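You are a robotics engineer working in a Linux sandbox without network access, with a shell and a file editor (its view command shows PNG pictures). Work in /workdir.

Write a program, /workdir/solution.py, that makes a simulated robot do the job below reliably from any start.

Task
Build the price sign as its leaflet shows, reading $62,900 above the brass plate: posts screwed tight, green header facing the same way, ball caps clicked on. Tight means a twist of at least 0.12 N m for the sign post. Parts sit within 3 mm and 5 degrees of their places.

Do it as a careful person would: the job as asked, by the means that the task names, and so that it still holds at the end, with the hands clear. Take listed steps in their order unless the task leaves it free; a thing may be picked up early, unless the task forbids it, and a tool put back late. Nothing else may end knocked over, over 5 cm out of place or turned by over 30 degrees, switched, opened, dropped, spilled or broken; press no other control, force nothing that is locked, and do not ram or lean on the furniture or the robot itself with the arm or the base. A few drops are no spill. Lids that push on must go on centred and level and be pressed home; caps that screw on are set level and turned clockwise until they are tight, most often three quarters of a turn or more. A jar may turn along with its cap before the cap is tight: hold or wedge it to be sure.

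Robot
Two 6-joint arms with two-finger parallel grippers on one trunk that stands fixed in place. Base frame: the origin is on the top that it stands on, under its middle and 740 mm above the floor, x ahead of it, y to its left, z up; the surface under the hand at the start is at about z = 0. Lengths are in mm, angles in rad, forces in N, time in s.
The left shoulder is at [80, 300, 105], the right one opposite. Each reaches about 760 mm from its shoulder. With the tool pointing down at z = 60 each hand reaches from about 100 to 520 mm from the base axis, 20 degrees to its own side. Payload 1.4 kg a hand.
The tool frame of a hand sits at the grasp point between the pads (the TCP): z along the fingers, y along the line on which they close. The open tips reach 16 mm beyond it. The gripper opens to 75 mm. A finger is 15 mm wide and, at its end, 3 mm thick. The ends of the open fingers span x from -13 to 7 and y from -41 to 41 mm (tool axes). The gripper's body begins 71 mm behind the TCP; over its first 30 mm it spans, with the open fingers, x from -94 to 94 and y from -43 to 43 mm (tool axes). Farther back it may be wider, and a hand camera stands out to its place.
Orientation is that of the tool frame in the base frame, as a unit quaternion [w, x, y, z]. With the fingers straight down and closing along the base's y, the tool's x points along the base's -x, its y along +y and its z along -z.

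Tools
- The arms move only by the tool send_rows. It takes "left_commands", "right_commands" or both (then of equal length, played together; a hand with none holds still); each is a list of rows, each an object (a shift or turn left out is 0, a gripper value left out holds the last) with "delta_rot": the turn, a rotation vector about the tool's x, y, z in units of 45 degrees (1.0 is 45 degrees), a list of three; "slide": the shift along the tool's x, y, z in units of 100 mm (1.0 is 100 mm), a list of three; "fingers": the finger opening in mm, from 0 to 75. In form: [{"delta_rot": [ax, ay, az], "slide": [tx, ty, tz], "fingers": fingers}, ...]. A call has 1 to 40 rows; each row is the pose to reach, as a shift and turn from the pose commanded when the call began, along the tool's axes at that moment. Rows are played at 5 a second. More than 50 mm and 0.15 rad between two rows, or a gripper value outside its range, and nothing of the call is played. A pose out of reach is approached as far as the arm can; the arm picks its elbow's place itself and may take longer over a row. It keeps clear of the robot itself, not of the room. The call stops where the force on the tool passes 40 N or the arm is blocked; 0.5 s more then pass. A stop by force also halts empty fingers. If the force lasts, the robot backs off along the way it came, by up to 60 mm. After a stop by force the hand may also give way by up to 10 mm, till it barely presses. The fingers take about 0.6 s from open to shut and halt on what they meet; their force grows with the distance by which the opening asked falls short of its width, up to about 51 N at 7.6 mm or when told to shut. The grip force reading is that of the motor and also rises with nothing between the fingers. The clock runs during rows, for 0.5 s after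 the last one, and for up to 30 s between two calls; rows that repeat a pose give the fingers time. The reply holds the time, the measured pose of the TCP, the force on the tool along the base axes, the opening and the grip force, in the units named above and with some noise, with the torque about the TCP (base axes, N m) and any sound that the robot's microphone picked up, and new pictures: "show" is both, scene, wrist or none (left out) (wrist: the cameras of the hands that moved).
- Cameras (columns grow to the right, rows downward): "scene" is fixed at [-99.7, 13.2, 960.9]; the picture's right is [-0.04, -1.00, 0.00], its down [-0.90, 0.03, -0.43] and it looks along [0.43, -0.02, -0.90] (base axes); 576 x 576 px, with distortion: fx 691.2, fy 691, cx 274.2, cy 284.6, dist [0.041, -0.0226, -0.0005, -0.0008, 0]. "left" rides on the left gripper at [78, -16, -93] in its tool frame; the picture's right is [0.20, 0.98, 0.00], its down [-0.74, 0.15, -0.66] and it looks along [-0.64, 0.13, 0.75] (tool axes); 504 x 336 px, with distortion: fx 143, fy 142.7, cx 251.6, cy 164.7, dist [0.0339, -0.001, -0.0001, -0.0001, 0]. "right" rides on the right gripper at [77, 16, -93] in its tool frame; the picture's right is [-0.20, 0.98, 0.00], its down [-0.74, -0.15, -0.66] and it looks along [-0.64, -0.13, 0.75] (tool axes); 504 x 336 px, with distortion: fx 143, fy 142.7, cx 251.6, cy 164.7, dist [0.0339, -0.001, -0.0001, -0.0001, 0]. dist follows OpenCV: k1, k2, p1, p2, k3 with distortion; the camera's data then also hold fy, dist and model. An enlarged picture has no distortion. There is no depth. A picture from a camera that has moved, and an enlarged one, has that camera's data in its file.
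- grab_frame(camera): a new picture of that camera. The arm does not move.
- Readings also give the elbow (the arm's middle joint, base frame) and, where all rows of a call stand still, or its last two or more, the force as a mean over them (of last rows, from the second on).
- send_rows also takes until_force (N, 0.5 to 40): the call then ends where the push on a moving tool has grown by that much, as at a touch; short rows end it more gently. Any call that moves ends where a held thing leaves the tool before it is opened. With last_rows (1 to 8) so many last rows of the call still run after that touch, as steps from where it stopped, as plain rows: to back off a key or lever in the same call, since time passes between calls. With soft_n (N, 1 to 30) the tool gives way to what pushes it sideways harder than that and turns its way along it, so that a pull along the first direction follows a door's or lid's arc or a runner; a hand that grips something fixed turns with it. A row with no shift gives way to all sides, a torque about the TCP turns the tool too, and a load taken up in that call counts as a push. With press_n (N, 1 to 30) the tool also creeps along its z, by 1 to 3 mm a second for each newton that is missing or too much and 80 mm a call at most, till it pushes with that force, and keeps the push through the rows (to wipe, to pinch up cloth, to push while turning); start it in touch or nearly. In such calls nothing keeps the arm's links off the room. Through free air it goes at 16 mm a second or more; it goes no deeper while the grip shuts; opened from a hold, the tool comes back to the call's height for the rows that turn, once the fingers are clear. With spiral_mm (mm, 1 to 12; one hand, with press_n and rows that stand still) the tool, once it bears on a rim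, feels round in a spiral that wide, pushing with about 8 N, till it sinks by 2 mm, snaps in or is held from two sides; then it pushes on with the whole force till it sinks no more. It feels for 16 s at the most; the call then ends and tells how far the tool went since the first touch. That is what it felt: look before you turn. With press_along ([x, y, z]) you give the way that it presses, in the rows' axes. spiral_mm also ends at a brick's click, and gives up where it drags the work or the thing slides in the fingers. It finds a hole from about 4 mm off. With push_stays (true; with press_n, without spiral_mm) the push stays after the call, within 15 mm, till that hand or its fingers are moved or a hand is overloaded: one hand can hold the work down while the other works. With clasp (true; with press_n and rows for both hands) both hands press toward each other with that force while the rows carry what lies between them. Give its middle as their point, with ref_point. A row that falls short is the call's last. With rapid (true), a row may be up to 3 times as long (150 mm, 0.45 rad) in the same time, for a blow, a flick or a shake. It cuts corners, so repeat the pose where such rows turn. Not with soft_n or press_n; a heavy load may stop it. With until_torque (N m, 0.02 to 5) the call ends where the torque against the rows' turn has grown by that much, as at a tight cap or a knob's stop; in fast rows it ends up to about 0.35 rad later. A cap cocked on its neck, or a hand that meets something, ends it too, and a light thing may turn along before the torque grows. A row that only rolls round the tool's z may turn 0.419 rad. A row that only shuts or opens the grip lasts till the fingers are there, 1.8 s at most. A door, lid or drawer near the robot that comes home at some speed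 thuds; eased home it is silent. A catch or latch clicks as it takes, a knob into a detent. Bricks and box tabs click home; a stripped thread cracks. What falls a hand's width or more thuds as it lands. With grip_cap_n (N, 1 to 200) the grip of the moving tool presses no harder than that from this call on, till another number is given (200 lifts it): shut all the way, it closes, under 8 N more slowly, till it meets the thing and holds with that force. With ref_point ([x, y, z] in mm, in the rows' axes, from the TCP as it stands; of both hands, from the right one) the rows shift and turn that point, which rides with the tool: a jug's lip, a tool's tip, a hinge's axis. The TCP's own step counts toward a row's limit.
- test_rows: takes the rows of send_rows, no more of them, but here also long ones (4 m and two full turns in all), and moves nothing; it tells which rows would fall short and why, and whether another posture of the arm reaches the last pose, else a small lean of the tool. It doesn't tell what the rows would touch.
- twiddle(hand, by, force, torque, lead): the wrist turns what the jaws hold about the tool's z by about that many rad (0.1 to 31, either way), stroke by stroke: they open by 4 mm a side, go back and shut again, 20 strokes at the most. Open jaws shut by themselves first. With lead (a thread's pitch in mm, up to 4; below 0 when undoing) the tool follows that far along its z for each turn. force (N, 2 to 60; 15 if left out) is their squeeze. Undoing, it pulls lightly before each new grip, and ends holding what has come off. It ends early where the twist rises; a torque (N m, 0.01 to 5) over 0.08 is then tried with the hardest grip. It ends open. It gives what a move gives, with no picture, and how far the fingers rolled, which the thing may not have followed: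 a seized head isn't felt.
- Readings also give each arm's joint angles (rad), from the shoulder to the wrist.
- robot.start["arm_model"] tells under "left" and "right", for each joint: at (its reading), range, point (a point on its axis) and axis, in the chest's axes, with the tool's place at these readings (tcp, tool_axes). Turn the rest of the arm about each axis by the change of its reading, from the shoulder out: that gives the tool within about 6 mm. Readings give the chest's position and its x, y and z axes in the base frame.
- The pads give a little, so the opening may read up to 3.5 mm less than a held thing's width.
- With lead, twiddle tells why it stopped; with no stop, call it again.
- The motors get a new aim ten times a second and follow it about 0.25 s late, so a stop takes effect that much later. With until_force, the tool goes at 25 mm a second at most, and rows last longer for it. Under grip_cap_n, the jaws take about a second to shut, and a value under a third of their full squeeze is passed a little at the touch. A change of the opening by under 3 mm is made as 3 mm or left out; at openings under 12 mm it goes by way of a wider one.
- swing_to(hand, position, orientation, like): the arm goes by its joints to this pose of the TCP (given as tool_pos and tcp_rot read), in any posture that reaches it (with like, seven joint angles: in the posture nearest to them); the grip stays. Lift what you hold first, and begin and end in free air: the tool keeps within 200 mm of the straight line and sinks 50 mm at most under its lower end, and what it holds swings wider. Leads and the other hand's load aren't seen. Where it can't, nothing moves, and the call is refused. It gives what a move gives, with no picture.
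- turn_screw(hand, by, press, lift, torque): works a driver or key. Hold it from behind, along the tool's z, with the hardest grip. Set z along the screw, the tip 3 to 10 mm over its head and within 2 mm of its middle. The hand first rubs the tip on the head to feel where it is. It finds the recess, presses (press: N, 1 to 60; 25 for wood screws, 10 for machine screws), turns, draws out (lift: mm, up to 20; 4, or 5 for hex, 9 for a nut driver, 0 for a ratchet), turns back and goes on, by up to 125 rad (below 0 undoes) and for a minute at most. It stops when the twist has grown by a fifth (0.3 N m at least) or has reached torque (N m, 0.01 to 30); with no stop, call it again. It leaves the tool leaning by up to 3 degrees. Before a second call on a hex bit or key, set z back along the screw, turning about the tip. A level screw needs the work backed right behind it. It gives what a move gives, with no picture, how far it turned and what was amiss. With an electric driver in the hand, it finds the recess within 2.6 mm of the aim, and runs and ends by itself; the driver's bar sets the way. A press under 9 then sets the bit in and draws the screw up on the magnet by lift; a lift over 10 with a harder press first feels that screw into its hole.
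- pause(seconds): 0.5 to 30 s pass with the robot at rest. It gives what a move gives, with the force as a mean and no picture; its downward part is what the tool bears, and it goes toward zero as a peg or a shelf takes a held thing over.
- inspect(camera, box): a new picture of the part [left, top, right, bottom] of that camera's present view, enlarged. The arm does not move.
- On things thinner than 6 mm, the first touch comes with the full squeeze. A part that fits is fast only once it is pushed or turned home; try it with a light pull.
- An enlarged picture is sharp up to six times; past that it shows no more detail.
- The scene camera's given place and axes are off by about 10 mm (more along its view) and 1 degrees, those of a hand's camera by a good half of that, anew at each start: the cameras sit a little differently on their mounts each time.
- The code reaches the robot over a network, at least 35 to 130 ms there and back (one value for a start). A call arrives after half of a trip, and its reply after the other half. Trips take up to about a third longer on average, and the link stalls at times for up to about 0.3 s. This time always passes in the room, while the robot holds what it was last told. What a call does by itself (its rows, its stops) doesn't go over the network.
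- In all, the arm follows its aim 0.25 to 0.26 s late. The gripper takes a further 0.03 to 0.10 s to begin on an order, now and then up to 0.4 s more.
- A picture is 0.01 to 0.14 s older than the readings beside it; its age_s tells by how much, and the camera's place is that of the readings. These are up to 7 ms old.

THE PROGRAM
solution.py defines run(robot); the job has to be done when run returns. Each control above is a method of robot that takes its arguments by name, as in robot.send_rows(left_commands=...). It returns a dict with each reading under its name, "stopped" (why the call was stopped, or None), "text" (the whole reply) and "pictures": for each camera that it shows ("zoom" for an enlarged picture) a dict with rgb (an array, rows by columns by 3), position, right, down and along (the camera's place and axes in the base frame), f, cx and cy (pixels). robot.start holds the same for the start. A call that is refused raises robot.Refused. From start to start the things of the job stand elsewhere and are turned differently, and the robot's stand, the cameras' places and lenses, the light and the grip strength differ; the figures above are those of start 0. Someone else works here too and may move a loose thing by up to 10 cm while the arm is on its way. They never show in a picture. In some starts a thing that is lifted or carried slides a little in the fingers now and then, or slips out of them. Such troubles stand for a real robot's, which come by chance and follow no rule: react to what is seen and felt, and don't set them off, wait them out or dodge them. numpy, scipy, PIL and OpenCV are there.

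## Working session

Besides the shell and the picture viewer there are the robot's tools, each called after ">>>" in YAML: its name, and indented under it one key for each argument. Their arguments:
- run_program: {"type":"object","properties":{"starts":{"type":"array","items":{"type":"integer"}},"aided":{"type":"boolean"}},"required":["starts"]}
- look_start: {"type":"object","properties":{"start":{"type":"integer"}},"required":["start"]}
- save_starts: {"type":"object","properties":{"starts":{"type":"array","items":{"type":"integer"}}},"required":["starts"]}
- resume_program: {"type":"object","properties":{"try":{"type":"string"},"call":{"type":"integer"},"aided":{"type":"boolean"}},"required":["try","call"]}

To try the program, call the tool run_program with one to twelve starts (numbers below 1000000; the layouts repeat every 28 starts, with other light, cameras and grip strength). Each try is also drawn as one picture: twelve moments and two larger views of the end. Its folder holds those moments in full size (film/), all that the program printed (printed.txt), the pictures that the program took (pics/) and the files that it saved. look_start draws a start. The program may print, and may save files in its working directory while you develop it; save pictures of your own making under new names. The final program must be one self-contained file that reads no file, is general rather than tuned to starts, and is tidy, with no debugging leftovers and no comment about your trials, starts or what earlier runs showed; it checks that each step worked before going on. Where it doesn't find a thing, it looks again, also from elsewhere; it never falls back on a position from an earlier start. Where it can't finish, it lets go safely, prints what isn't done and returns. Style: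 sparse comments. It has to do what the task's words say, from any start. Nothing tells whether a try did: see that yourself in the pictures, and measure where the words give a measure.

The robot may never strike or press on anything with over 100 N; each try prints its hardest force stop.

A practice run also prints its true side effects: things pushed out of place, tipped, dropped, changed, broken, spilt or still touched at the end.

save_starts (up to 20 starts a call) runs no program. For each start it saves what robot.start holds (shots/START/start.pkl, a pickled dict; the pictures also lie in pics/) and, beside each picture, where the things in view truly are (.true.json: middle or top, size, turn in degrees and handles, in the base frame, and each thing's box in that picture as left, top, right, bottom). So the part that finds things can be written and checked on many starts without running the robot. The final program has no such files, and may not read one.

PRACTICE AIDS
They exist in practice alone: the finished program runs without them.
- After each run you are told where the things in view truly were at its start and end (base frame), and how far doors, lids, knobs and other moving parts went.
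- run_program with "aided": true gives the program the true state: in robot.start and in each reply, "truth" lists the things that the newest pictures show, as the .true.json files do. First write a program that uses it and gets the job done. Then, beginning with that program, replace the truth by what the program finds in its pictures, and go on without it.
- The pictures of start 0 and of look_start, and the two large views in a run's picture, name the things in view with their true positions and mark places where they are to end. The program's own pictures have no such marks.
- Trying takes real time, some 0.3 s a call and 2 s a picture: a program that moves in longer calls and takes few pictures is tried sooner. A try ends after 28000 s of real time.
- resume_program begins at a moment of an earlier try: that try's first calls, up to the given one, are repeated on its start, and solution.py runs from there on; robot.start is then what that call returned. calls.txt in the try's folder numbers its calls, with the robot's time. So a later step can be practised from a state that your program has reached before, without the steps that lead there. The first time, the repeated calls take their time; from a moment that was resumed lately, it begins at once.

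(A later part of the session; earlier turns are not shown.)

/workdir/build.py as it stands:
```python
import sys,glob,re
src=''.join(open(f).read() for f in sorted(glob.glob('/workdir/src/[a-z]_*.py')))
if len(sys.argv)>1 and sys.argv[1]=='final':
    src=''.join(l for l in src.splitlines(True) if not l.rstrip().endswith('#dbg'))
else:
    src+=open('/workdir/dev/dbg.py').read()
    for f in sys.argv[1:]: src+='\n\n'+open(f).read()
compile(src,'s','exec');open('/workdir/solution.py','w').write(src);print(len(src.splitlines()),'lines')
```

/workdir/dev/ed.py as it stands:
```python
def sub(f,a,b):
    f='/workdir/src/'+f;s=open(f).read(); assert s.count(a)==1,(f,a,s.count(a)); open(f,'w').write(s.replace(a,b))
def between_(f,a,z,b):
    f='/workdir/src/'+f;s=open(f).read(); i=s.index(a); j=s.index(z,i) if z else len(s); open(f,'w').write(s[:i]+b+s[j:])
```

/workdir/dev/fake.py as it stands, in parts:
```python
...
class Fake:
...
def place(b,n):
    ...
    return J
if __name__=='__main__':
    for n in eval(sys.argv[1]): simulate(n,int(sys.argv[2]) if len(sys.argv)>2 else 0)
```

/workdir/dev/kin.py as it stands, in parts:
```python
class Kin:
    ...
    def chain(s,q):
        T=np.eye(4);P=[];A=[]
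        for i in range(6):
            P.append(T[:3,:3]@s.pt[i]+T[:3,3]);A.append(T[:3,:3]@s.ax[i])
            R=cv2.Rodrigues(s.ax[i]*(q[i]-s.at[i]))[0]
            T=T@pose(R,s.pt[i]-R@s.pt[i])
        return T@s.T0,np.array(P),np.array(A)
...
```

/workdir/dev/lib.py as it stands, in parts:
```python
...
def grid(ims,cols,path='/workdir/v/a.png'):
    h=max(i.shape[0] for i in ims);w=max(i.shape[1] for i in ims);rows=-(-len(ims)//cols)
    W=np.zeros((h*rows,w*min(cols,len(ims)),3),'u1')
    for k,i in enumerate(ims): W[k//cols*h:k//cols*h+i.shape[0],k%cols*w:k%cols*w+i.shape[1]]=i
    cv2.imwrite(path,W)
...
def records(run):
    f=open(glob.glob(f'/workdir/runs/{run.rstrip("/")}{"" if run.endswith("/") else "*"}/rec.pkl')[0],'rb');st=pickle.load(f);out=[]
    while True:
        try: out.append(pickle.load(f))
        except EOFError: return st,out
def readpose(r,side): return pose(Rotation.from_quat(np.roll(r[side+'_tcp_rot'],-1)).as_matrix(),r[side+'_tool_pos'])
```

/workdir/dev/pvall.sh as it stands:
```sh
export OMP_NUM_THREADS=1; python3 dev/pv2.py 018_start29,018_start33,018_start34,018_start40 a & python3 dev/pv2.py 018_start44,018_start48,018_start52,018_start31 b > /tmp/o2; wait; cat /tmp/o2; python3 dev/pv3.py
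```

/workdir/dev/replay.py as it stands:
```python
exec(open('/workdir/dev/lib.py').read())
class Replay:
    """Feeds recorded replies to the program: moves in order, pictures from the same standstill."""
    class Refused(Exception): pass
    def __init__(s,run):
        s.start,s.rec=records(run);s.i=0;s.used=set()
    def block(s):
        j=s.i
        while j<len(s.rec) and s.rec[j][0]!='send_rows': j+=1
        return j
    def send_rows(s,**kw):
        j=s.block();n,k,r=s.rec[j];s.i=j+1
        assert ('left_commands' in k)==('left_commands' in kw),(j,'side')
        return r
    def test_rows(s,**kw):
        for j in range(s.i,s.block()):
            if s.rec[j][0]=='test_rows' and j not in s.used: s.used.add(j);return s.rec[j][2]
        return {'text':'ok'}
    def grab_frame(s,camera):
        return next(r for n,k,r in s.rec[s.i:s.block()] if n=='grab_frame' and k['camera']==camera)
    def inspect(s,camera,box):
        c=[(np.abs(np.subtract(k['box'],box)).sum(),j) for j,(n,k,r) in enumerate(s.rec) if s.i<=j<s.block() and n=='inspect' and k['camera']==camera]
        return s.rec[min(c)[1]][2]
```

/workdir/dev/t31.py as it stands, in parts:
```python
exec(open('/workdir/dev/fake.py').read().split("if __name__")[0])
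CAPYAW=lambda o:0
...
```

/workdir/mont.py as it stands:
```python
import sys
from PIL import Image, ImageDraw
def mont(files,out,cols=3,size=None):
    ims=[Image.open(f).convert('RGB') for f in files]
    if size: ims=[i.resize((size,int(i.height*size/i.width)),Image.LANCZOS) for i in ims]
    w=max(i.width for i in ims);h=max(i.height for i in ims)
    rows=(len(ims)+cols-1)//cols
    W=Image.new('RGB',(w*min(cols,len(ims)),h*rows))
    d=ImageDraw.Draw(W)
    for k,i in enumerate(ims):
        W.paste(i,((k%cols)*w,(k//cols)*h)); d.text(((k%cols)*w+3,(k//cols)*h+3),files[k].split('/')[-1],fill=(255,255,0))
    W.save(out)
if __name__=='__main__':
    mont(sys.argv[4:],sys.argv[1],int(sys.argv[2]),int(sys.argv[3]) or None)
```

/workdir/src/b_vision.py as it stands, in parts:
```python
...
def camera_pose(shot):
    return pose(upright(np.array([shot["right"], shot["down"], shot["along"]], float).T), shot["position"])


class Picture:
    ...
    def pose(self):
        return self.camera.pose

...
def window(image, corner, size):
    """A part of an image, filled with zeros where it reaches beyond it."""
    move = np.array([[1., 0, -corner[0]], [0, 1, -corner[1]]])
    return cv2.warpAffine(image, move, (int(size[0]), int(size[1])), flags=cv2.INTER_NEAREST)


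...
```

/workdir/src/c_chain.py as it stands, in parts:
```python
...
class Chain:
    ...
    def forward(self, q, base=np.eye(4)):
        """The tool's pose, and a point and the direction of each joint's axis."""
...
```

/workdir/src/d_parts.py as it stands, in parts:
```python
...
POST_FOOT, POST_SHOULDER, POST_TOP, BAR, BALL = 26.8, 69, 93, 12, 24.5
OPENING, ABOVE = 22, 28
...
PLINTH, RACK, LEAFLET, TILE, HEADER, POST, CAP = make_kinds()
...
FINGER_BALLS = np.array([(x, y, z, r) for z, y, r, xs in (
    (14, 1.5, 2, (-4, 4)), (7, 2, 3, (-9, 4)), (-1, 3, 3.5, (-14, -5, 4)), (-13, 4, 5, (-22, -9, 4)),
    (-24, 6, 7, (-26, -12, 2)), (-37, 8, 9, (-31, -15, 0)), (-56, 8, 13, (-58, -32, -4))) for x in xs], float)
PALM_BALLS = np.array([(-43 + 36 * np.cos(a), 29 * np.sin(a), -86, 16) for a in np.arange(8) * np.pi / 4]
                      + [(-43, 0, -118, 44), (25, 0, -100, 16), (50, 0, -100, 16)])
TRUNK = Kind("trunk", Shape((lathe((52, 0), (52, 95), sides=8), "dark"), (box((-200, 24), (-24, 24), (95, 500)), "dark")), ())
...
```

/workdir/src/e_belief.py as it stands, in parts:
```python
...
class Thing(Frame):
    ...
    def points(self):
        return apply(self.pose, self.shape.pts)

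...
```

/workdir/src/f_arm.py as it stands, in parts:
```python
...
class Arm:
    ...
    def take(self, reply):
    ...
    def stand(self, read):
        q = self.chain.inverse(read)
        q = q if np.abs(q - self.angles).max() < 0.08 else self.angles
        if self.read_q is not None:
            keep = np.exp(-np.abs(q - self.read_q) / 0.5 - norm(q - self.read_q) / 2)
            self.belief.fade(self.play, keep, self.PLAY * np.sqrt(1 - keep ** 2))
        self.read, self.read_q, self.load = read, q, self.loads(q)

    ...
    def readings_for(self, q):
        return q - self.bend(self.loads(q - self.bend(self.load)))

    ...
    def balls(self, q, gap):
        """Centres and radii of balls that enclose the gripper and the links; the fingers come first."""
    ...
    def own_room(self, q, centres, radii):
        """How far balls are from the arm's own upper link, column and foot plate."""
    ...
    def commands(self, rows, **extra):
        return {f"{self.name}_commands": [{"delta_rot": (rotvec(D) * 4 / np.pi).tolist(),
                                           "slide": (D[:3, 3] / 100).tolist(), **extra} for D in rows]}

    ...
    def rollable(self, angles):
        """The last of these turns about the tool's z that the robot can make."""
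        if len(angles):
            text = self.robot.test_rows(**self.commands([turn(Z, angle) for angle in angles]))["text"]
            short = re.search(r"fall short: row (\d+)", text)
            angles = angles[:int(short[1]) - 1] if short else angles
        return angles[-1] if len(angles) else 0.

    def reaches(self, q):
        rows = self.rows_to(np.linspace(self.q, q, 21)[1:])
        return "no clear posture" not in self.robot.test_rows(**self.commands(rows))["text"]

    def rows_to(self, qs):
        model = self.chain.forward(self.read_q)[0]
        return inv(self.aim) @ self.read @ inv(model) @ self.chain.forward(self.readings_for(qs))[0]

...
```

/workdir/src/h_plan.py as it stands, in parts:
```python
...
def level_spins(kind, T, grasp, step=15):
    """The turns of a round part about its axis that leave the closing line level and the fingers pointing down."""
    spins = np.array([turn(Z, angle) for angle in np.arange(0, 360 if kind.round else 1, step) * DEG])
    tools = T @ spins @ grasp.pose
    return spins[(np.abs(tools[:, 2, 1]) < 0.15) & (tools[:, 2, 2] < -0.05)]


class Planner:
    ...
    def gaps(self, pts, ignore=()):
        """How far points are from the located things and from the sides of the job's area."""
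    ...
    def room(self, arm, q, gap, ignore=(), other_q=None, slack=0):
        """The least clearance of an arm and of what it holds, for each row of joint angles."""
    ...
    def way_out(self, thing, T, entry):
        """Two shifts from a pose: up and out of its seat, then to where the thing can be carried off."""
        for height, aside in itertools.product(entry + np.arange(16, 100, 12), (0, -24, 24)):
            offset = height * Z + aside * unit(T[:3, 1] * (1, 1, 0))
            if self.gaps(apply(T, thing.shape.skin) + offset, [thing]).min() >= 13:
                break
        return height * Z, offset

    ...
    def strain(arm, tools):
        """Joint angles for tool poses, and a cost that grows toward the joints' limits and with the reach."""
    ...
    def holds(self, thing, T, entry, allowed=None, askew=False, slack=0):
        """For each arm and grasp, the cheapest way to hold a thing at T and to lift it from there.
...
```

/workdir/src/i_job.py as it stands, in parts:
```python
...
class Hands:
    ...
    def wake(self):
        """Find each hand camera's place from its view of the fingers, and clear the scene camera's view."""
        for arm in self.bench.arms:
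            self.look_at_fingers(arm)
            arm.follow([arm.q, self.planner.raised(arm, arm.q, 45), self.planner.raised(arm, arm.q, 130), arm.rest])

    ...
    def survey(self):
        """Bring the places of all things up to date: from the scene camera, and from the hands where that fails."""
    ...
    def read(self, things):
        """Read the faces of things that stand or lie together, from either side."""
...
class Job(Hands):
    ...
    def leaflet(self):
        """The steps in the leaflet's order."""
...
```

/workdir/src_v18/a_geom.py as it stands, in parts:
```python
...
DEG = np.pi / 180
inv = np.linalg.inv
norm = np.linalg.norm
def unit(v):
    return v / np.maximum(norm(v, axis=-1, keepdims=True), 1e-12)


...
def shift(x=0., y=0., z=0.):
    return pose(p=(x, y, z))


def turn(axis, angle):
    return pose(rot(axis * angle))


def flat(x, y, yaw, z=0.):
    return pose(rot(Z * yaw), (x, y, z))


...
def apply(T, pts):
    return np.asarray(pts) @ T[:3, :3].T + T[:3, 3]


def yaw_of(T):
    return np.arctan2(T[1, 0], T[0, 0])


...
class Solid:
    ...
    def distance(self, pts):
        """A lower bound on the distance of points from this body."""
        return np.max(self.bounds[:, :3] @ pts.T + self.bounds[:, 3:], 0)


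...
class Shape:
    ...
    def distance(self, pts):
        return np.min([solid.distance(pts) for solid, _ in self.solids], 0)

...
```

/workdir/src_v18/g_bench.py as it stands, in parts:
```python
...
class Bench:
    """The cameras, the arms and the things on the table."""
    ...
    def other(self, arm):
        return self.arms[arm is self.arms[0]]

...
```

```bash
cd /workdir && sed -n 1436,1462p runs/018_start44/log.txt | grep -v "#\|saw" | cut -c1-130; sed -n 1903,1931p runs/018_start34/log.txt | grep -v "#" | cut -c1-130; sed -n 2040,2052p runs/018_start34/log.txt | cut -c1-160; python3 mont.py v/a.png 3 504 runs/018_start44/s161.jpg runs/018_start44/s163.jpg runs/018_start34/s189.jpg runs/018_start34/s194.jpg runs/018_start34/s21[34].jpg
```

```text
  snap 158 right
  right 2 rows {} at [ 439.9 -221.2   21.3] F [0.5 0.7 0.4] M [-0.04  0.02  0.02] gap 23.0 None 682.1
  err [ 1.32 -0.73 -0.67] [-0.04 -0.29  0.11]
  snap 159 right
  right 3 rows {'until_force': 6} at [ 439.3 -220.    16.9] F [-0.5  0.   0.1] M [-0.01 -0.02  0.05] gap 23.0 stopped in row 3 (ri
  left [ 0.62  0.55 -1.52 -0.1 ] [0.2 0.8 0. ]
  right 2 rows {'until_force': 8} at [ 439.4 -220.    15.9] F [ 2.  -1.1  4.8] M [-0.17 -0.05  0.02] gap 23.0 None 684.8
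  left [ 0.7   0.58 -2.61 -0.24] [0.1 0.9 0. ]
  snap 160 right
  rel [-2.06  0.78  0.17 -0.    0.   -0.  ]
  left [ 0.5   0.69 -2.04 -0.25] [0.3 0.8 0.1]
  right 3 rows {} at [ 443.9 -217.2   17.4] F [3.1 0.2 2.1] M [ 0.01 -0.01  0.  ] gap 44.9 None 686.8
  right 4 rows {} at [ 443.  -217.5   49. ] F [-1.9  0.1 -1.4] M [ 0.01 -0.03  0.  ] gap 45.1 None 688.2
  err [-0.88 -0.33 -4.24] [ 0.43 -0.02  0.07]
  snap 161 right
 []
PICK cap None left 14 [ 134.2 -131.3   10.4]
  route 5 lack 0 ends [17.5 12. ]
  left 16 rows {'show': 'wrist'} at [ 145.4 -146.9   53.8] F [ 0.7 -1.6  1.4] M [ 0.04  0.01 -0.03] gap 46.6 None 891.9
  saw {'cap': 0.0, 'plinth': 0.13, 'post': 0.39, 'header': 0.12}
  saw {'plinth': 0.13, 'post': 0.39, 'header': 0.12}
  saw {'plinth': 0.09, 'post': 0.5}
  saw {'post': 0.52}
  saw {'post': 0.52}
  snap 191 left
  saw {'cap': 0.63, 'plinth': 0.22, 'post': 0.18, 'header': 0.1}
  saw {'cap': 0.71, 'plinth': 0.13, 'post': 0.39}
  saw {'cap': 0.67, 'post': 0.59}
  saw {'cap': 0.59, 'post': 0.52}
  snap 192 left
  LOOSENED cap
  left 1 rows {} at [ 148.  -154.    53.5] F [-1.2  4.3 -0.8] M [-0.03 -0.01 -0.05] gap 46.6 None 894.0
  err [-0.08 -0.43  0.26] [ 0.45 -0.18 -0.09]
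  saw {'cap': 0.44, 'plinth': 0.01}
  saw {'cap': 0.43}
  snap 193 left
  saw {'cap': 0.41, 'plinth': 0.01}
  saw {'cap': 0.41}
  snap 194 left
  left 5 rows {'until_force': 15} at [ 151.8 -153.9   33.4] F [-2.3  2.3  2.9] M [-0.18 -0.49  0.14] gap 46.5 stopped in row 5 (le
  err [ 2.86  0.55 14.87] [-1.33 -0.99 -0.68]
TROUBLE the left hand was stopped: stopped in row 5 (left hand): the force on the tool changed by as much as was asked; the comman
   #706 send_rows left joints allow a turn about the tool's z of: [2.618, -1.396]
  left 3 rows {'grip_cap_n': 200} at [ 147.2 -151.6   19.7] F [-1.  -2.7  5.1] M [ 0.11 -0.03 -0.02] gap 23.0 None 949.5
   #707 send_rows left joints allow a turn about the tool's z of: [2.618, -1.396]
  left 2 rows {} at [ 147.6 -150.4   31.4] F [-0.3  0.9 -2.2] M [-0.03 -0.01  0.  ] gap 23.0 None 950.5
  err [ 0.38  1.22 -4.24] [-0.18  0.86  0.18]
PUT cap left [120.   60.   10.4]
  route 5 lack 2.0 ends [11.8 16. ]
   #708 send_rows left joints allow a turn about the tool's z of: [2.618, -1.571]
  left 14 rows {} at [199.6  20.8 287.6] F [ 0.2 -2.2  1.6] M [0.05 0.01 0.02] gap 23.0 None 954.4
   #709 send_rows left joints allow a turn about the tool's z of: [1.92, -2.443] heard: thud stopped in row 9 (left hand): the held thing left the tool; the com
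  left 13 rows {'show': 'wrist'} at [124.7  32.6 138.2] F [ 0.4 -1.2  0.7] M [ 0.04 -0.02  0.06] gap 0.0 stopped in row 9 (left hand): the held thing left the t
TROUBLE the left arm was stopped: stopped in row 9 (left hand): the held thing left the tool; the commanded pose is now the measured one
DROPPED cap
```

View /workdir/v/a.png

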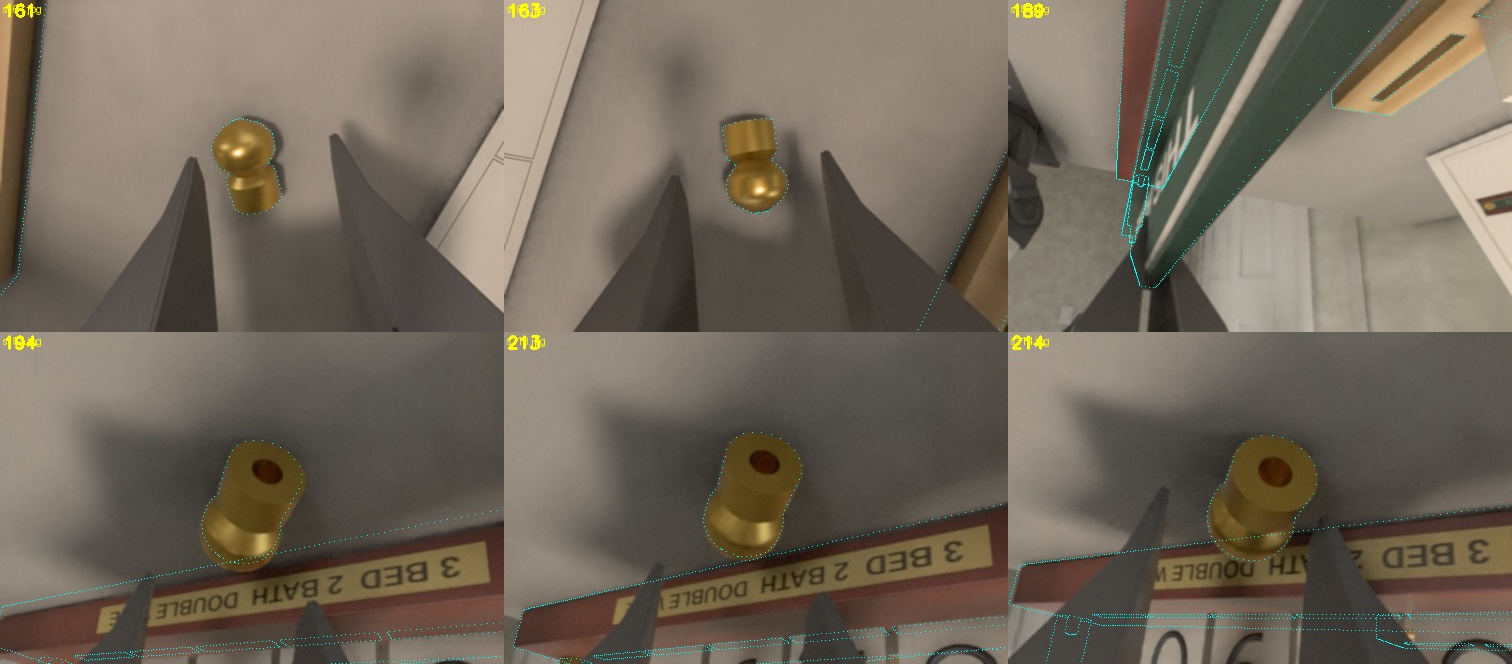

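```bash
cd /workdir && cat > /tmp/b.py <<'EOF'
exec(open('/workdir/dev/lib.py').read())
for run,i,side in (('018_start44',529,1),('018_start34',672,0),('018_start34',723,0)):
    s,R=records(run)
    class Rb: start=s
    b=Bench(Rb);a=b.arms[side]
    r=R[i][2];a.take(r);last={}
    for n,k,rr in R[:i+1]:
        for t in (rr.get('truth') or []) if isinstance(rr,dict) else []: last[t['name']]=t
    F=lambda t,z:flat(*t['centre'][:2],t['yaw']*DEG,t['centre'][2]-z)
    d0=[t for t in s['truth'] if t['name']=='dollar tile'][0]
    th={'header':(HEADER,F(last['sign header'],40)),'plinth':(PLINTH,F(last['sign plinth'],19)),'rack':(RACK,F(d0,38)@shift(26)),'three':(TILE,F(last['three tile'],33)),'five':(TILE,F(last['five tile'],33))}
    print(run,i,a.read[:3,3],a.read[:3,2],R[i][2]['text'].split('\n')[-1][:0],[l for l in r['text'].split('\n') if 'force' in l and 'stopped' in l][0][-250:])
    c,rad=a.balls(a.q,a.gap)
    for nm,(K,H) in th.items():
        d=K.shape.distance(apply(inv(H),c))-rad;k=d.argmin();print('  ',nm,k,d[k].round(1),apply(inv(a.read),c[k]).round(),rad[k])
    print('  ',last['leaflet'],[ (np.array(x['slide'])*100).round(1) for x in R[i][1][a.name+'_commands']], R[i-1][0], [rr[2].get(a.name+'_wrist_force') for rr in R[i-4:i+1]])
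EOF
python3 /tmp/b.py
```

```text
018_start44 529 [ 430.  -217.5   27.6] [ 0.29 -0.5  -0.81]  stopped in row 5 (right hand): the force on the tool changed by as much as was asked; the commanded pose now lies on the row's line, as far along as the tool got
   header 52 65.0 [   6.  280. -225.] 48.0
   plinth 51 88.9 [ -28.  310. -177.] 48.0
   rack 35 11.3 [-58.  32. -56.] 13.0
   three 35 39.0 [-58.  32. -56.] 13.0
   five 61 29.1 [ -45.  -39. -166.] 48.0
   {'name': 'leaflet', 'centre': [619.0, -90.0, 133.0], 'size': [420.0, 193.0, 265.0], 'yaw': -90.0, 'tilt': 0, 'foot_top_z': [0.0, 265.0]} [array([-4. , -0.1,  5.6]), array([-8. , -0.2, 11.3]), array([-12. ,  -0.3,  16.9]), array([-16. ,  -0.3,  22.6]), array([-20. ,  -0.4,  28.2])] inspect [[-2.6, -2.5, -2.0], [1.5, 0.6, 0.4], [-3.3, -2.0, 0.8], None, [-1.6, -0.8, -0.2]]
018_start34 672 [ 161.7 -144.    31.9] [ 0.36 -0.33 -0.87]  stopped in row 5 (left hand): the force on the tool changed by as much as was asked; the commanded pose now lies on the row's line, as far along as the tool got
   header 35 4.8 [-58.  31. -56.] 13.0
   plinth 21 6.1 [-9. 25.  7.] 3.0
   rack 35 145.1 [-58.  31. -56.] 13.0
   three 35 165.9 [-58.  31. -56.] 13.0
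   five 36 179.4 [-32.  31. -56.] 13.0
   {'name': 'leaflet', 'centre': [617.0, -12.0, 133.0], 'size': [420.0, 193.0, 265.0], 'yaw': -91.0, 'tilt': 0, 'foot_top_z': [0.0, 265.0]} [array([3. , 0.1, 6.1]), array([ 6.1,  0.2, 12.2]), array([ 9.1,  0.3, 18.3]), array([12.2,  0.3, 24.5]), array([15.2,  0.4, 30.6])] inspect [None, [0.7, -1.6, 1.4], [-1.2, 4.3, -0.8], None, [-2.3, 2.3, 2.9]]
018_start34 723 [ 145.8 -172.6   38.9] [ 0.27  0.   -0.96]  stopped in row 4 (left hand): the force on the tool changed by as much as was asked; the commanded pose now lies on the row's line, as far along as the tool got
   header 16 12.6 [-58. -31. -56.] 13.0
   plinth 7 26.9 [-22. -27. -13.] 5.0
   rack 42 145.7 [-79.  -0. -86.] 16.0
   three 42 166.5 [-79.  -0. -86.] 16.0
   five 59 188.5 [ -63.    2. -238.] 48.0
   {'name': 'leaflet', 'centre': [617.0, -12.0, 133.0], 'size': [420.0, 193.0, 265.0], 'yaw': -91.0, 'tilt': 0, 'foot_top_z': [0.0, 265.0]} [array([1.9, 0.8, 7.5]), array([ 3.7,  1.6, 15.1]), array([ 5.6,  2.4, 22.6]), array([ 7.4,  3.2, 30.2])] inspect [[-1.7, 1.2, -3.9], [0.1, -2.8, 0.5], [-0.1, -4.0, 0.3], None, [-1.5, -2.9, 4.0]]
```

```bash
cd /workdir && cat > /tmp/b.py <<'EOF'
exec(open('/workdir/dev/lib.py').read())
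C=[]
for run in sorted(glob.glob('/workdir/runs/01[5-8]_start*')):
    try: s,R=records(run.split('/')[-1]+'/')
    except Exception as e: continue
    class Rb: start=s
    b=Bench(Rb);A={a.name:a for a in b.arms};P={n:a.read for n,a in A.items()};G={n:75 for n in A}
    for i,(n,k,r) in enumerate(R):
        if not isinstance(r,dict): continue
        if n=='send_rows':
            for sd in A: P[sd]=readpose(r,sd);G[sd]=r[sd+'_finger_gap']
        for cam,shot in (r.get('pictures') or {}).items():
            Cm=camera_pose(shot)
            for sd in A:
                if (k.get('camera') or cam)==sd: continue
                c=apply(inv(Cm),apply(P[sd],[-40,0,-50]));e=apply(inv(P[sd]),Cm[:3,3])
                if c[2]>50:
                    px=c[:2]/c[2]*shot['f']+[shot['cx'],shot['cy']]
                    if (px>40).all() and (px<np.array(shot['rgb'].shape[1::-1])-40).all(): C.append((shot['f']/c[2]*abs(unit(e)[1])**2,run[-11:],i,e.round(),shot,P[sd],G[sd],px))
C.sort(key=lambda c:-c[0]);print([(round(c[0],2),c[1],c[2],c[3]) for c in C[:6]])
ims=[];seen=set()
for sc,run,i,e,shot,T,g,px in C:
    if run in seen or len(ims)==6: continue
    seen.add(run);z=5;im=cv2.resize((255*(shot['rgb'][...,::-1]/255)**.6).astype('u1'),None,fx=z,fy=z,interpolation=cv2.INTER_CUBIC);Cm=camera_pose(shot)
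    tool=np.vstack([(FINGER_BALLS+[0,g/2,0,0])*[1,np.sign(e[1]),1,1],PALM_BALLS])
    for x in tool:
        c=apply(inv(Cm)@T,x[:3]);p=(c[:2]/c[2]*shot['f']+[shot['cx'],shot['cy']])*z;cv2.circle(im,tuple(p.astype(int)),int(x[3]*shot['f']/c[2]*z),(255,255,0),1)
    ims.append(window(im,px*z-250,(500,500)))
grid(ims,3)
EOF
python3 /tmp/b.py
```

```text
[(np.float64(0.3), '018_start40', 81, array([ 428., -510., -250.])), (np.float64(0.3), '018_start40', 56, array([ 432., -541., -228.])), (np.float64(0.28), '018_start40', 106, array([ 447., -538., -237.])), (np.float64(0.27), '016_start12', 28, array([ 405., -509., -220.])), (np.float64(0.19), '/016_start3', 23, array([ 528.,  543., -350.])), (np.float64(0.14), '018_start29', 157, array([ 411., -369., -172.]))]
```

View /workdir/v/a.png

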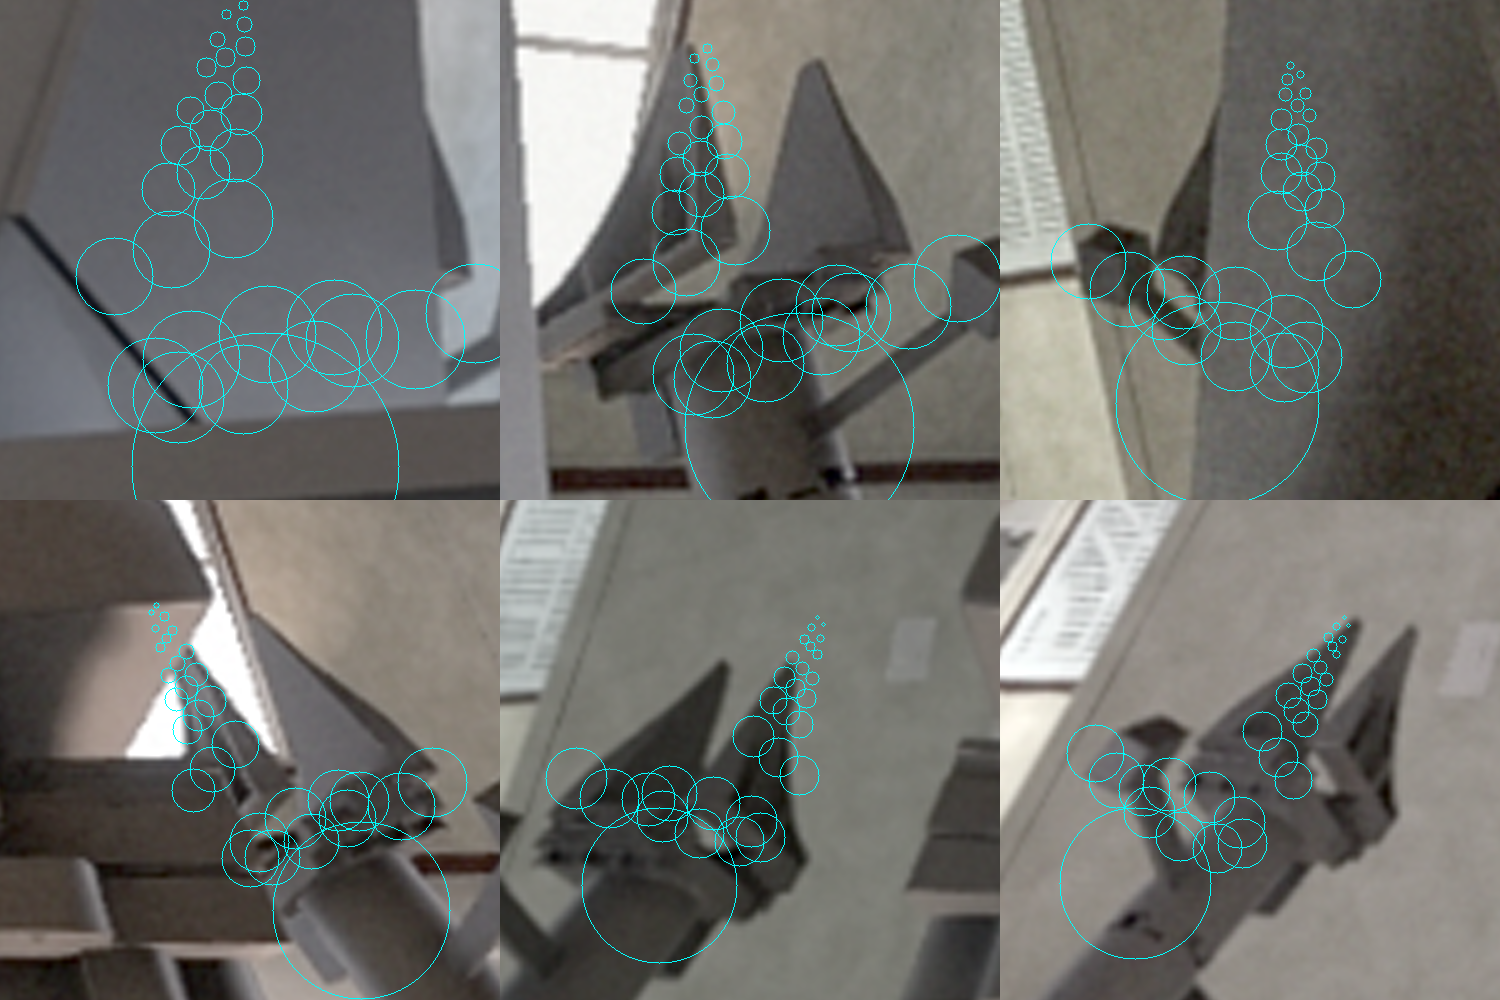

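```bash
cd /workdir && python3 - <<'EOF'
exec(open('/workdir/dev/ed.py').read())
sub('d_parts.py','''    (-24, 6, 7, (-26, -12, 2)), (-37, 8, 9, (-31, -15, 0)), (-56, 8, 13, (-58, -32, -4))) for x in xs], float)
PALM_BALLS = np.array([(-43 + 36 * np.cos(a), 29 * np.sin(a), -86, 16) for a in np.arange(8) * np.pi / 4]
''','''    (-24, 6, 7, (-29, -13, 2)), (-36, 8, 9, (-45, -30, -15, 0)), (-47, 9, 11, (-64, -44)),
    (-59, 9, 13, (-83, -58, -32, -4))) for x in xs], float)
PALM_BALLS = np.array([(x, y, -86, 16) for x in (-79, -55, -31, -7) for y in (-28, 0, 28)]
''')
exec(open('/workdir/dev/lib.py').read())
s,R=records('018_start48')
for i,(n,k,r) in enumerate(R):
    if n=='test_rows' and 'no clear' in r['text']: print(i,list(k),r['text'][:420])
print([(t['centre'],t['yaw']) for t in s['truth'] if 'cap' in t['name']])
EOF
sed -n 2534,2550p runs/018_start48/log.txt | cut -c1-100; ls runs/018_start48/film | tail -1; ls runs/018_start29/film | tail -1
```

```text
784 ['left_commands'] left hand would fall short: row 20 (row 20: the arm would meet the robot's body; short by 18.0 mm and 0.087 rad; no clear posture reaches the last pose from here; it does with the tool turned by [0.0, 0.017, -0.262] rad about the base axes)
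828 ['left_commands'] left hand would fall short: row 20 (row 20: the arm would meet the other arm; short by 24.0 mm and 0.035 rad; no clear posture reaches the last pose from here; it does with the tool turned by [-0.349, 0.279, -0.262] rad about the base axes)
830 ['left_commands'] left hand would fall short: row 20 (row 20: the arm would meet the other arm; short by 31.0 mm and 0.052 rad; no clear posture reaches the last pose from here; it does with the tool turned by [-0.087, 0.349, -0.384] rad about the base axes)
832 ['right_commands'] right hand would fall short: row 19, 20 (row 19: the arm would meet the robot's body; short by 14.0 mm and 0.105 rad; no clear posture reaches the last pose from here; it does with the tool turned by [-0.052, 0.262, 0.0] rad about the base axes)
[([467.0, 200.0, 12.0], 132.0), ([147.0, -307.0, 12.0], 84.0)]
STEP right cap 0
  route 4 lack 0 ends [ 7.3 30.2]
   #826 send_rows right joints allow a turn about the tool's z of: [2.269, -1.92]
  right 16 rows {} at [ 398.3 -261.5  245. ] F [ 0.4  1.  -1.2] M [-0.03 -0.01  0.  ] gap 45.3 None 
   #827 send_rows right joints allow a turn about the tool's z of: [2.269, -2.094]
  right 16 rows {} at [ 152.2 -551.4  260.3] F [ 0.8 -1.3  2. ] M [0.04 0.03 0.05] gap 45.3 None 114
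   #828 test_rows every row is in reach
   #829 test_rows left hand would fall short: row 20 (row 20: the arm would meet the other arm; shor
BARRED [array([ 1.37,  0.91,  1.1 ,  0.37,  1.38, -0.2 ])]
   #830 test_rows every row is in reach
   #831 test_rows left hand would fall short: row 20 (row 20: the arm would meet the other arm; shor
BARRED [array([1.42, 0.89, 1.13, 0.33, 1.61, 0.04])]
   #832 test_rows every row is in reach
   #833 test_rows right hand would fall short: row 19, 20 (row 19: the arm would meet the robot's bo
BARRED [array([ 0.22, -0.54,  2.64,  1.04,  1.57, -0.71])]
TROUBLE no way was found to bring the cap to its place
slid plinth [-1.   1.5  0. ]
11_1148s.png
11_1295s.png
```

```bash
cd /workdir && cat > dev/c1.py <<'EOF'
src=open('/workdir/dev/fake.py').read();exec(src[:src.index("if __name__")])
n=int(sys.argv[1]);CAPYAW=lambda o:(o['yaw']+int(sys.argv[3]))*DEG
R=Fake(n);J=Job(R);b=J.bench;place(b,n);P=J.planner
for a in b.arms: a.stand(a.chain.forward(a.rest)[0]) if setattr(a,'angles',a.rest) is None else 0
cap=b.caps[int(sys.argv[2])];T=cap.pose;print(T[:3,3],T[:3,2])
for arm,(k,g) in itertools.product(b.arms,enumerate(CAP.grasps)):
    spins=level_spins(CAP,T,g)
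    for sl in (0,-16,16,-32,32,-45,45):
        for sp in spins:
            tool=T@shift(z=BALL)@turn(T[2,:3],sl*DEG)@shift(z=-BALL)@sp@g.pose
            q,c=P.strain(arm,tool[None])
            if np.isfinite(c[0]):
                cen,rad=arm.balls(q,g.width+OPENING);own=arm.own_room(q,cen[:,rad<45],rad[rad<45])[0];th=(P.gaps(cen[0],[cap])-rad).min();tb=(cen[0,:,2]-rad).min()
                r=P.room(arm,q,g.width+OPENING,[cap],b.other(arm).rest)[0]
                o=b.other(arm);col=(norm((cen[0]-o.chain.points[0])[:,:2],axis=1)-rad).min()
                if r>-14: print(arm.name[0],k,sl,'z',tool[:3,2],'q',q[0],'own',round(own),'things',round(th),'table',round(tb),'col',round(col),'room',round(r))
EOF
python3 dev/c1.py 20 1 180; python3 dev/c1.py 1 0 180 | head -30;  python3 dev/c1.py 1 1 180 | head -3; python3 mont.py v/a.png 2 700 runs/018_start48/film/11*.png runs/018_start29/film/11*.png
```

```text
[ 148.87 -289.17   10.36] [-0.1  -0.99  0.09]
l 16 0 z [-0.07 -0.7  -0.71] q [ 1.39  0.93  1.05  0.39  1.37 -0.21] own 275 things 11 table 3 col 42 room -13
l 16 16 z [ 0.12 -0.7  -0.71] q [1.44 0.91 1.1  0.35 1.6  0.03] own 278 things 18 table 3 col 37 room -14
r 4 0 z [ 0.06  0.57 -0.82] q [-1.12  0.01  2.58  1.09  1.26  0.47] own -6 things -5 table 2 col 570 room -13
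r 6 16 z [-0.07  0.42 -0.91] q [-0.87 -0.13  2.56  1.09  1.36  0.49] own -2 things 13 table 2 col 542 room -4
r 6 32 z [-0.19  0.38 -0.91] q [-0.7  -0.06  2.51  1.1   1.4   0.38] own 6 things -5 table 2 col 555 room -5
r 8 32 z [-0.1   0.2  -0.97] q [-0.62 -0.31  2.58  1.07  1.46  0.49] own -2 things -1 table 3 col 519 room -3
r 15 -16 z [-0.19 -0.46 -0.87] q [ 0.66 -0.05  2.56  1.1   1.83 -0.47] own -6 things -11 table 2 col 455 room -12
r 21 -45 z [-0.16  0.2  -0.97] q [-0.49 -0.22  2.54  1.06  1.47  0.41] own 0 things -8 table 2 col 535 room -8
[505.69 179.07  10.36] [0.02 1.   0.09]
l 3 32 z [ 0.41 -0.68 -0.6 ] q [ 0.    0.44  1.92  0.18  0.82 -0.78] own 264 things -7 table -11 col 552 room -11
l 3 45 z [ 0.55 -0.57 -0.6 ] q [ 0.04  0.36  2.08 -0.06  0.99 -0.52] own 263 things 8 table -11 col 551 room -11
l 5 32 z [ 0.3  -0.49 -0.82] q [ 0.1   0.52  1.65  0.58  1.09 -0.83] own 260 things -2 table 2 col 549 room -2
l 5 45 z [ 0.4  -0.41 -0.82] q [ 0.13  0.46  1.75  0.44  1.2  -0.58] own 260 things 10 table 2 col 547 room 2
l 6 0 z [-0.01 -0.42 -0.91] q [-0.04  0.79  1.29  1.09  1.14  1.51] own 221 things -11 table 2 col 553 room -11
l 6 -16 z [-0.12 -0.4  -0.91] q [-0.02  0.98  0.94  1.37  1.16  1.22] own 193 things -14 table 2 col 553 room -14
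l 6 16 z [ 0.11 -0.41 -0.91] q [-0.03  0.63  1.57  0.84  1.15  1.82] own 242 things -14 table 2 col 553 room -14
l 7 16 z [ 0.11 -0.41 -0.91] q [ 0.15  0.66  1.36  0.94  1.17 -1.13] own 236 things -11 table 2 col 546 room -11
l 7 32 z [ 0.22 -0.36 -0.91] q [ 0.16  0.6   1.47  0.78  1.24 -0.82] own 249 things 5 table 2 col 545 room 2
l 7 45 z [ 0.29 -0.3  -0.91] q [ 0.17  0.56  1.53  0.69  1.32 -0.59] own 243 things 11 table 2 col 543 room 2
l 8 0 z [-0.   -0.22 -0.97] q [0.03 0.75 1.27 1.12 1.34 1.59] own 220 things 2 table 3 col 552 room 2
l 8 -16 z [-0.07 -0.22 -0.97] q [0.04 0.88 1.04 1.28 1.35 1.31] own 203 things -1 table 3 col 552 room -1
l 8 16 z [ 0.06 -0.22 -0.97] q [0.04 0.64 1.45 0.98 1.35 1.88] own 234 things -1 table 3 col 552 room -1
l 8 -32 z [-0.12 -0.19 -0.97] q [0.06 1.04 0.75 1.47 1.37 1.04] own 182 things 3 table 3 col 551 room 3
l 9 0 z [-0.   -0.22 -0.97] q [ 0.22  0.77  1.16  1.16  1.35 -1.36] own 215 things -4 table 3 col 538 room -4
l 9 -16 z [-0.07 -0.22 -0.97] q [ 0.22  0.78  1.13  1.24  1.34 -1.65] own 208 things -4 table 3 col 538 room -4
l 9 16 z [ 0.06 -0.22 -0.97] q [ 0.22  0.75  1.19  1.09  1.37 -1.08] own 223 things 3 table 3 col 538 room 3
l 9 -32 z [-0.12 -0.19 -0.97] q [ 0.22  0.8   1.1   1.32  1.36 -1.93] own 200 things 3 table 3 col 538 room 3
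l 9 32 z [ 0.12 -0.19 -0.97] q [ 0.22  0.74  1.22  1.03  1.41 -0.8 ] own 218 things 9 table 3 col 538 room 3
l 9 45 z [ 0.16 -0.16 -0.97] q [ 0.22  0.73  1.23  0.99  1.45 -0.57] own 208 things 12 table 3 col 538 room 3
l 10 0 z [-0. -0. -1.] q [0.12 0.75 1.21 1.18 1.57 1.67] own 214 things 11 table 3 col 548 room 3
l 10 -16 z [ 0.  0. -1.] q [0.12 0.81 1.11 1.22 1.57 1.39] own 210 things 15 table 3 col 548 room 3
l 10 16 z [ 0.  0. -1.] q [0.12 0.7  1.3  1.14 1.57 1.96] own 218 things 10 table 3 col 548 room 3
l 10 -32 z [ 0. -0. -1.] q [0.13 0.87 1.   1.27 1.57 1.12] own 205 things 16 table 3 col 547 room 3
l 10 -45 z [ 0.  0. -1.] q [0.14 0.92 0.91 1.31 1.57 0.91] own 200 things 22 table 3 col 546 room 3
l 11 0 z [ 0. -0. -1.] q [ 0.31  0.83  1.07  1.24  1.57 -1.28] own 208 things 8 table 3 col 524 room 3
l 11 -16 z [ 0. -0. -1.] q [ 0.31  0.78  1.17  1.2   1.57 -1.56] own 213 things 9 table 3 col 524 room 3
l 11 16 z [ 0.  0. -1.] q [ 0.29  0.89  0.96  1.29  1.57 -1.01] own 192 things 4 table 3 col 526 room 3
l 11 -32 z [ 0. -0. -1.] q [ 0.31  0.72  1.26  1.16  1.57 -1.84] own 217 things 15 table 3 col 524 room 3
[275.6  -63.34  10.36] [0.97 0.24 0.09]
l 5 45 z [-0.3  -0.49 -0.82] q [ 0.84  0.53  1.61  0.8   0.99 -1.21] own 243 things 4 table 2 col 292 room 2
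l 7 32 z [-0.29 -0.3  -0.91] q [ 0.9   0.62  1.42  1.04  1.14 -1.42] own 226 things -13 table 2 col 282 room -13Traceback (most recent call last):
  File "/workdir/dev/c1.py", line 16, in <module>
    if r>-14: print(arm.name[0],k,sl,'z',tool[:3,2],'q',q[0],'own',round(own),'things',round(th),'table',round(tb),'col',round(col),'room',round(r))
              ~~~~~^^^^^^^^^^^^^^^^^^^^^^^^^^^^^^^^^^^^^^^^^^^^^^^^^^^^^^^^^^^^^^^^^^^^^^^^^^^^^^^^^^^^^^^^^^^^^^^^^^^^^^^^^^^^^^^^^^^^^^^^^^^^^^^^^
BrokenPipeError: [Errno 32] Broken pipe
```

View /workdir/v/a.png

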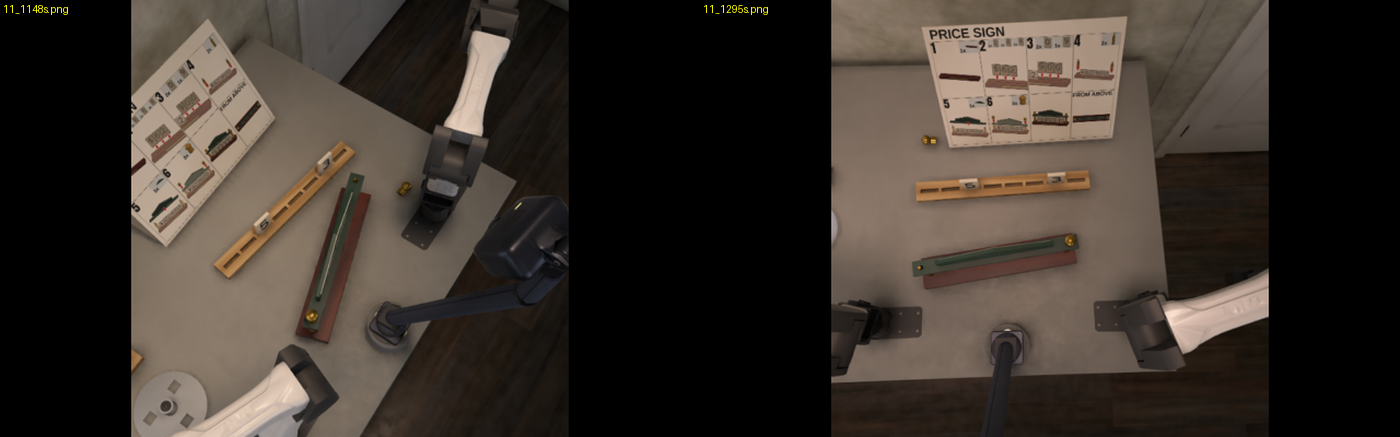

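```bash
cd /workdir && cat > /tmp/b.py <<'EOF'
exec(open('/workdir/dev/replay.py').read())
R=Replay('018_start29');J=Job(R);b=J.bench;J.wake();J.survey();P=J.planner
print(b.leaflet.pose[:2,3],yaw_of(b.leaflet.pose)/DEG,[(t['centre'],t['yaw']) for t in R.start['truth'] if t['name'] in('leaflet','ball cap')])
for cap in b.caps:
    print(cap.pose[:3,3],cap.pose[:3,2],{(a.name,k):round(h.cost,1) for (a,k),h in P.holds(cap,cap.pose,0,askew=True).items()},P.way_out(cap,cap.pose,0),P.gaps(cap.points(),[cap]).min())
EOF
python3 /tmp/b.py; sed -n 2604,2621p runs/018_start29/log.txt | cut -c1-120
cat > dev/q7.py <<'EOF'
def run(robot):
    job = Job(robot); b = job.bench; P = job.planner
    job.wake(); job.survey()
    cap = min(b.caps, key=lambda c: c.pose[0, 3]); T = cap.pose; out = []
    for arm, (k, g) in itertools.product(b.arms, enumerate(CAP.grasps)):
        for sl, sp in itertools.product((0, -16, 16, -32, 32, -45, 45), level_spins(CAP, T, g)):
            tool = T @ shift(z=BALL) @ turn(T[2, :3], sl * DEG) @ shift(z=-BALL) @ sp @ g.pose
            q, c = P.strain(arm, tool[None])
            if np.isfinite(c[0]):
                cen, rad = arm.balls(q, g.width + OPENING)
                if P.room(arm, q, g.width + OPENING, b.things, slack=45)[0] > -8:
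                    t = robot.test_rows(**arm.commands(arm.rows_to(np.linspace(arm.q, q[0], 21)[1:])))["text"]
                    out.append((arm.name, k, sl, q[0], arm.readings_for(q[0]), t))
    pickle.dump((robot.start, [a.angles for a in b.arms], out), open("cand.pkl", "wb"))
    print(len(out), sum("no clear" not in o[-1] for o in out))
EOF
python3 build.py dev/q7.py
```

```text
[486.68 -51.95] -88.74222483902211 [([506.0, 197.0, 12.0], -91.0), ([293.0, -59.0, 12.0], -166.0)]
[504.82 180.87  10.36] [0.02 1.   0.09] {('left', 10): np.float64(3.6), ('left', 20): np.float64(7.9)} (array([ 0.,  0., 16.]), array([ 0.,  0., 16.])) 21.355433319457347
[274.14 -61.73  10.36] [0.97 0.23 0.09] {('left', 11): np.float64(0.7), ('left', 12): np.float64(0.6), ('left', 13): np.float64(0.9), ('left', 14): np.float64(1.0), ('left', 20): np.float64(2.6), ('right', 11): np.float64(5.3), ('right', 12): np.float64(0.3), ('right', 13): np.float64(5.2), ('right', 14): np.float64(0.3), ('right', 20): np.float64(3.0), ('right', 21): np.float64(2.6)} (array([ 0.,  0., 16.]), array([ 0.,  0., 16.])) 32.02234168063242
STEP right cap 0
TROUBLE no way was found to bring the cap to its place
  route 4 lack 0 ends [12. 57.]
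   #893 send_rows right joints allow a turn about the tool's z of: [2.443, -1.92]
  right 13 rows {} at [ 299.1 -368.4  242.3] F [-0.2  0.2 -2. ] M [ 0.   -0.04  0.02] gap 44.9 None 1284.7
   #894 send_rows right joints allow a turn about the tool's z of: [2.094, -2.269]
  right 13 rows {} at [ 151.1 -551.3  259.3] F [ 0.5 -0.6  3. ] M [ 0.07  0.02 -0.02] gap 44.9 None 1287.9
slid plinth [0.1 1.8 0. ]
  saw {'plinth': 0.99}
  snap 278 scene
slid rack [0. 0. 0.]
  saw {'rack': 0.71}
  snap 279 scene
  saw {'cap': 0.83}
  snap 280 scene
  snap 281 scene
SIGNS ['0', '9', '5', '$', '2', '0', '3', '6'] heading
STEP right cap 1
1966 lines
```

>>> run_program:
  starts: [48]

```text
start 48: the program ran to its end; ended at 16 s after 81 calls; force stops 0; side effects: none; picture: runs/019_start48/film.png
truly, at the start (base frame, mm): sign plinth middle [176.0, -55.0, 19.0], turned -73.0 degrees; zero tile middle [374.0, 66.0, 38.0], turned -98.0 degrees; nine tile middle [367.0, 15.0, 38.0], turned -98.0 degrees; dollar tile middle [353.0, -88.0, 38.0], turned -98.0 degrees; two tile middle [346.0, -140.0, 38.0], turned -98.0 degrees; zero tile middle [339.0, -191.0, 38.0], turned -98.0 degrees; six tile middle [324.0, -294.0, 38.0], turned -98.0 degrees; sign header middle [464.0, -202.0, 40.0], turned -92.0 degrees; sign post middle [485.0, 48.0, 47.0], turned -112.0 degrees; sign post middle [244.0, -381.0, 47.0], turned -112.0 degrees; ball cap middle [467.0, 200.0, 12.0], turned 132.0 degrees; ball cap middle [147.0, -307.0, 12.0], turned 84.0 degrees; light bulb middle [420.0, 362.0, 38.0], turned -90.0 degrees; three tile middle [331.0, -243.0, 38.0], turned -98.0 degrees; light bulb middle [420.0, 410.0, 38.0], turned -90.0 degrees; bulb block middle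 [420.0, 410.0, 9.0], turned -90.0 degrees
truly, at the end (base frame, mm): sign plinth middle [176.0, -55.0, 19.0], turned -73.0 degrees; zero tile middle [374.0, 66.0, 38.0], turned -98.0 degrees; nine tile middle [367.0, 15.0, 38.0], turned -98.0 degrees; dollar tile middle [353.0, -88.0, 38.0], turned -98.0 degrees; two tile middle [346.0, -140.0, 38.0], turned -98.0 degrees; zero tile middle [339.0, -191.0, 38.0], turned -98.0 degrees; six tile middle [324.0, -294.0, 38.0], turned -98.0 degrees; sign header middle [464.0, -202.0, 40.0], turned -92.0 degrees; sign post middle [485.0, 48.0, 47.0], turned -112.0 degrees; sign post middle [244.0, -381.0, 47.0], turned -112.0 degrees; ball cap middle [467.0, 200.0, 12.0], turned 132.0 degrees; ball cap middle [147.0, -307.0, 12.0], turned 84.0 degrees; lamp pan middle [305.0, 610.0, 15.0], turned -90.0 degrees; reflector middle [285.0, 385.0, 20.0], turned -90.0 degrees; light bulb middle [420.0, 458.0, 38.0], turned -90.0 degrees; light bulb middle [420.0, 410.0, 38.0], turned -90.0 degrees
69 11
```

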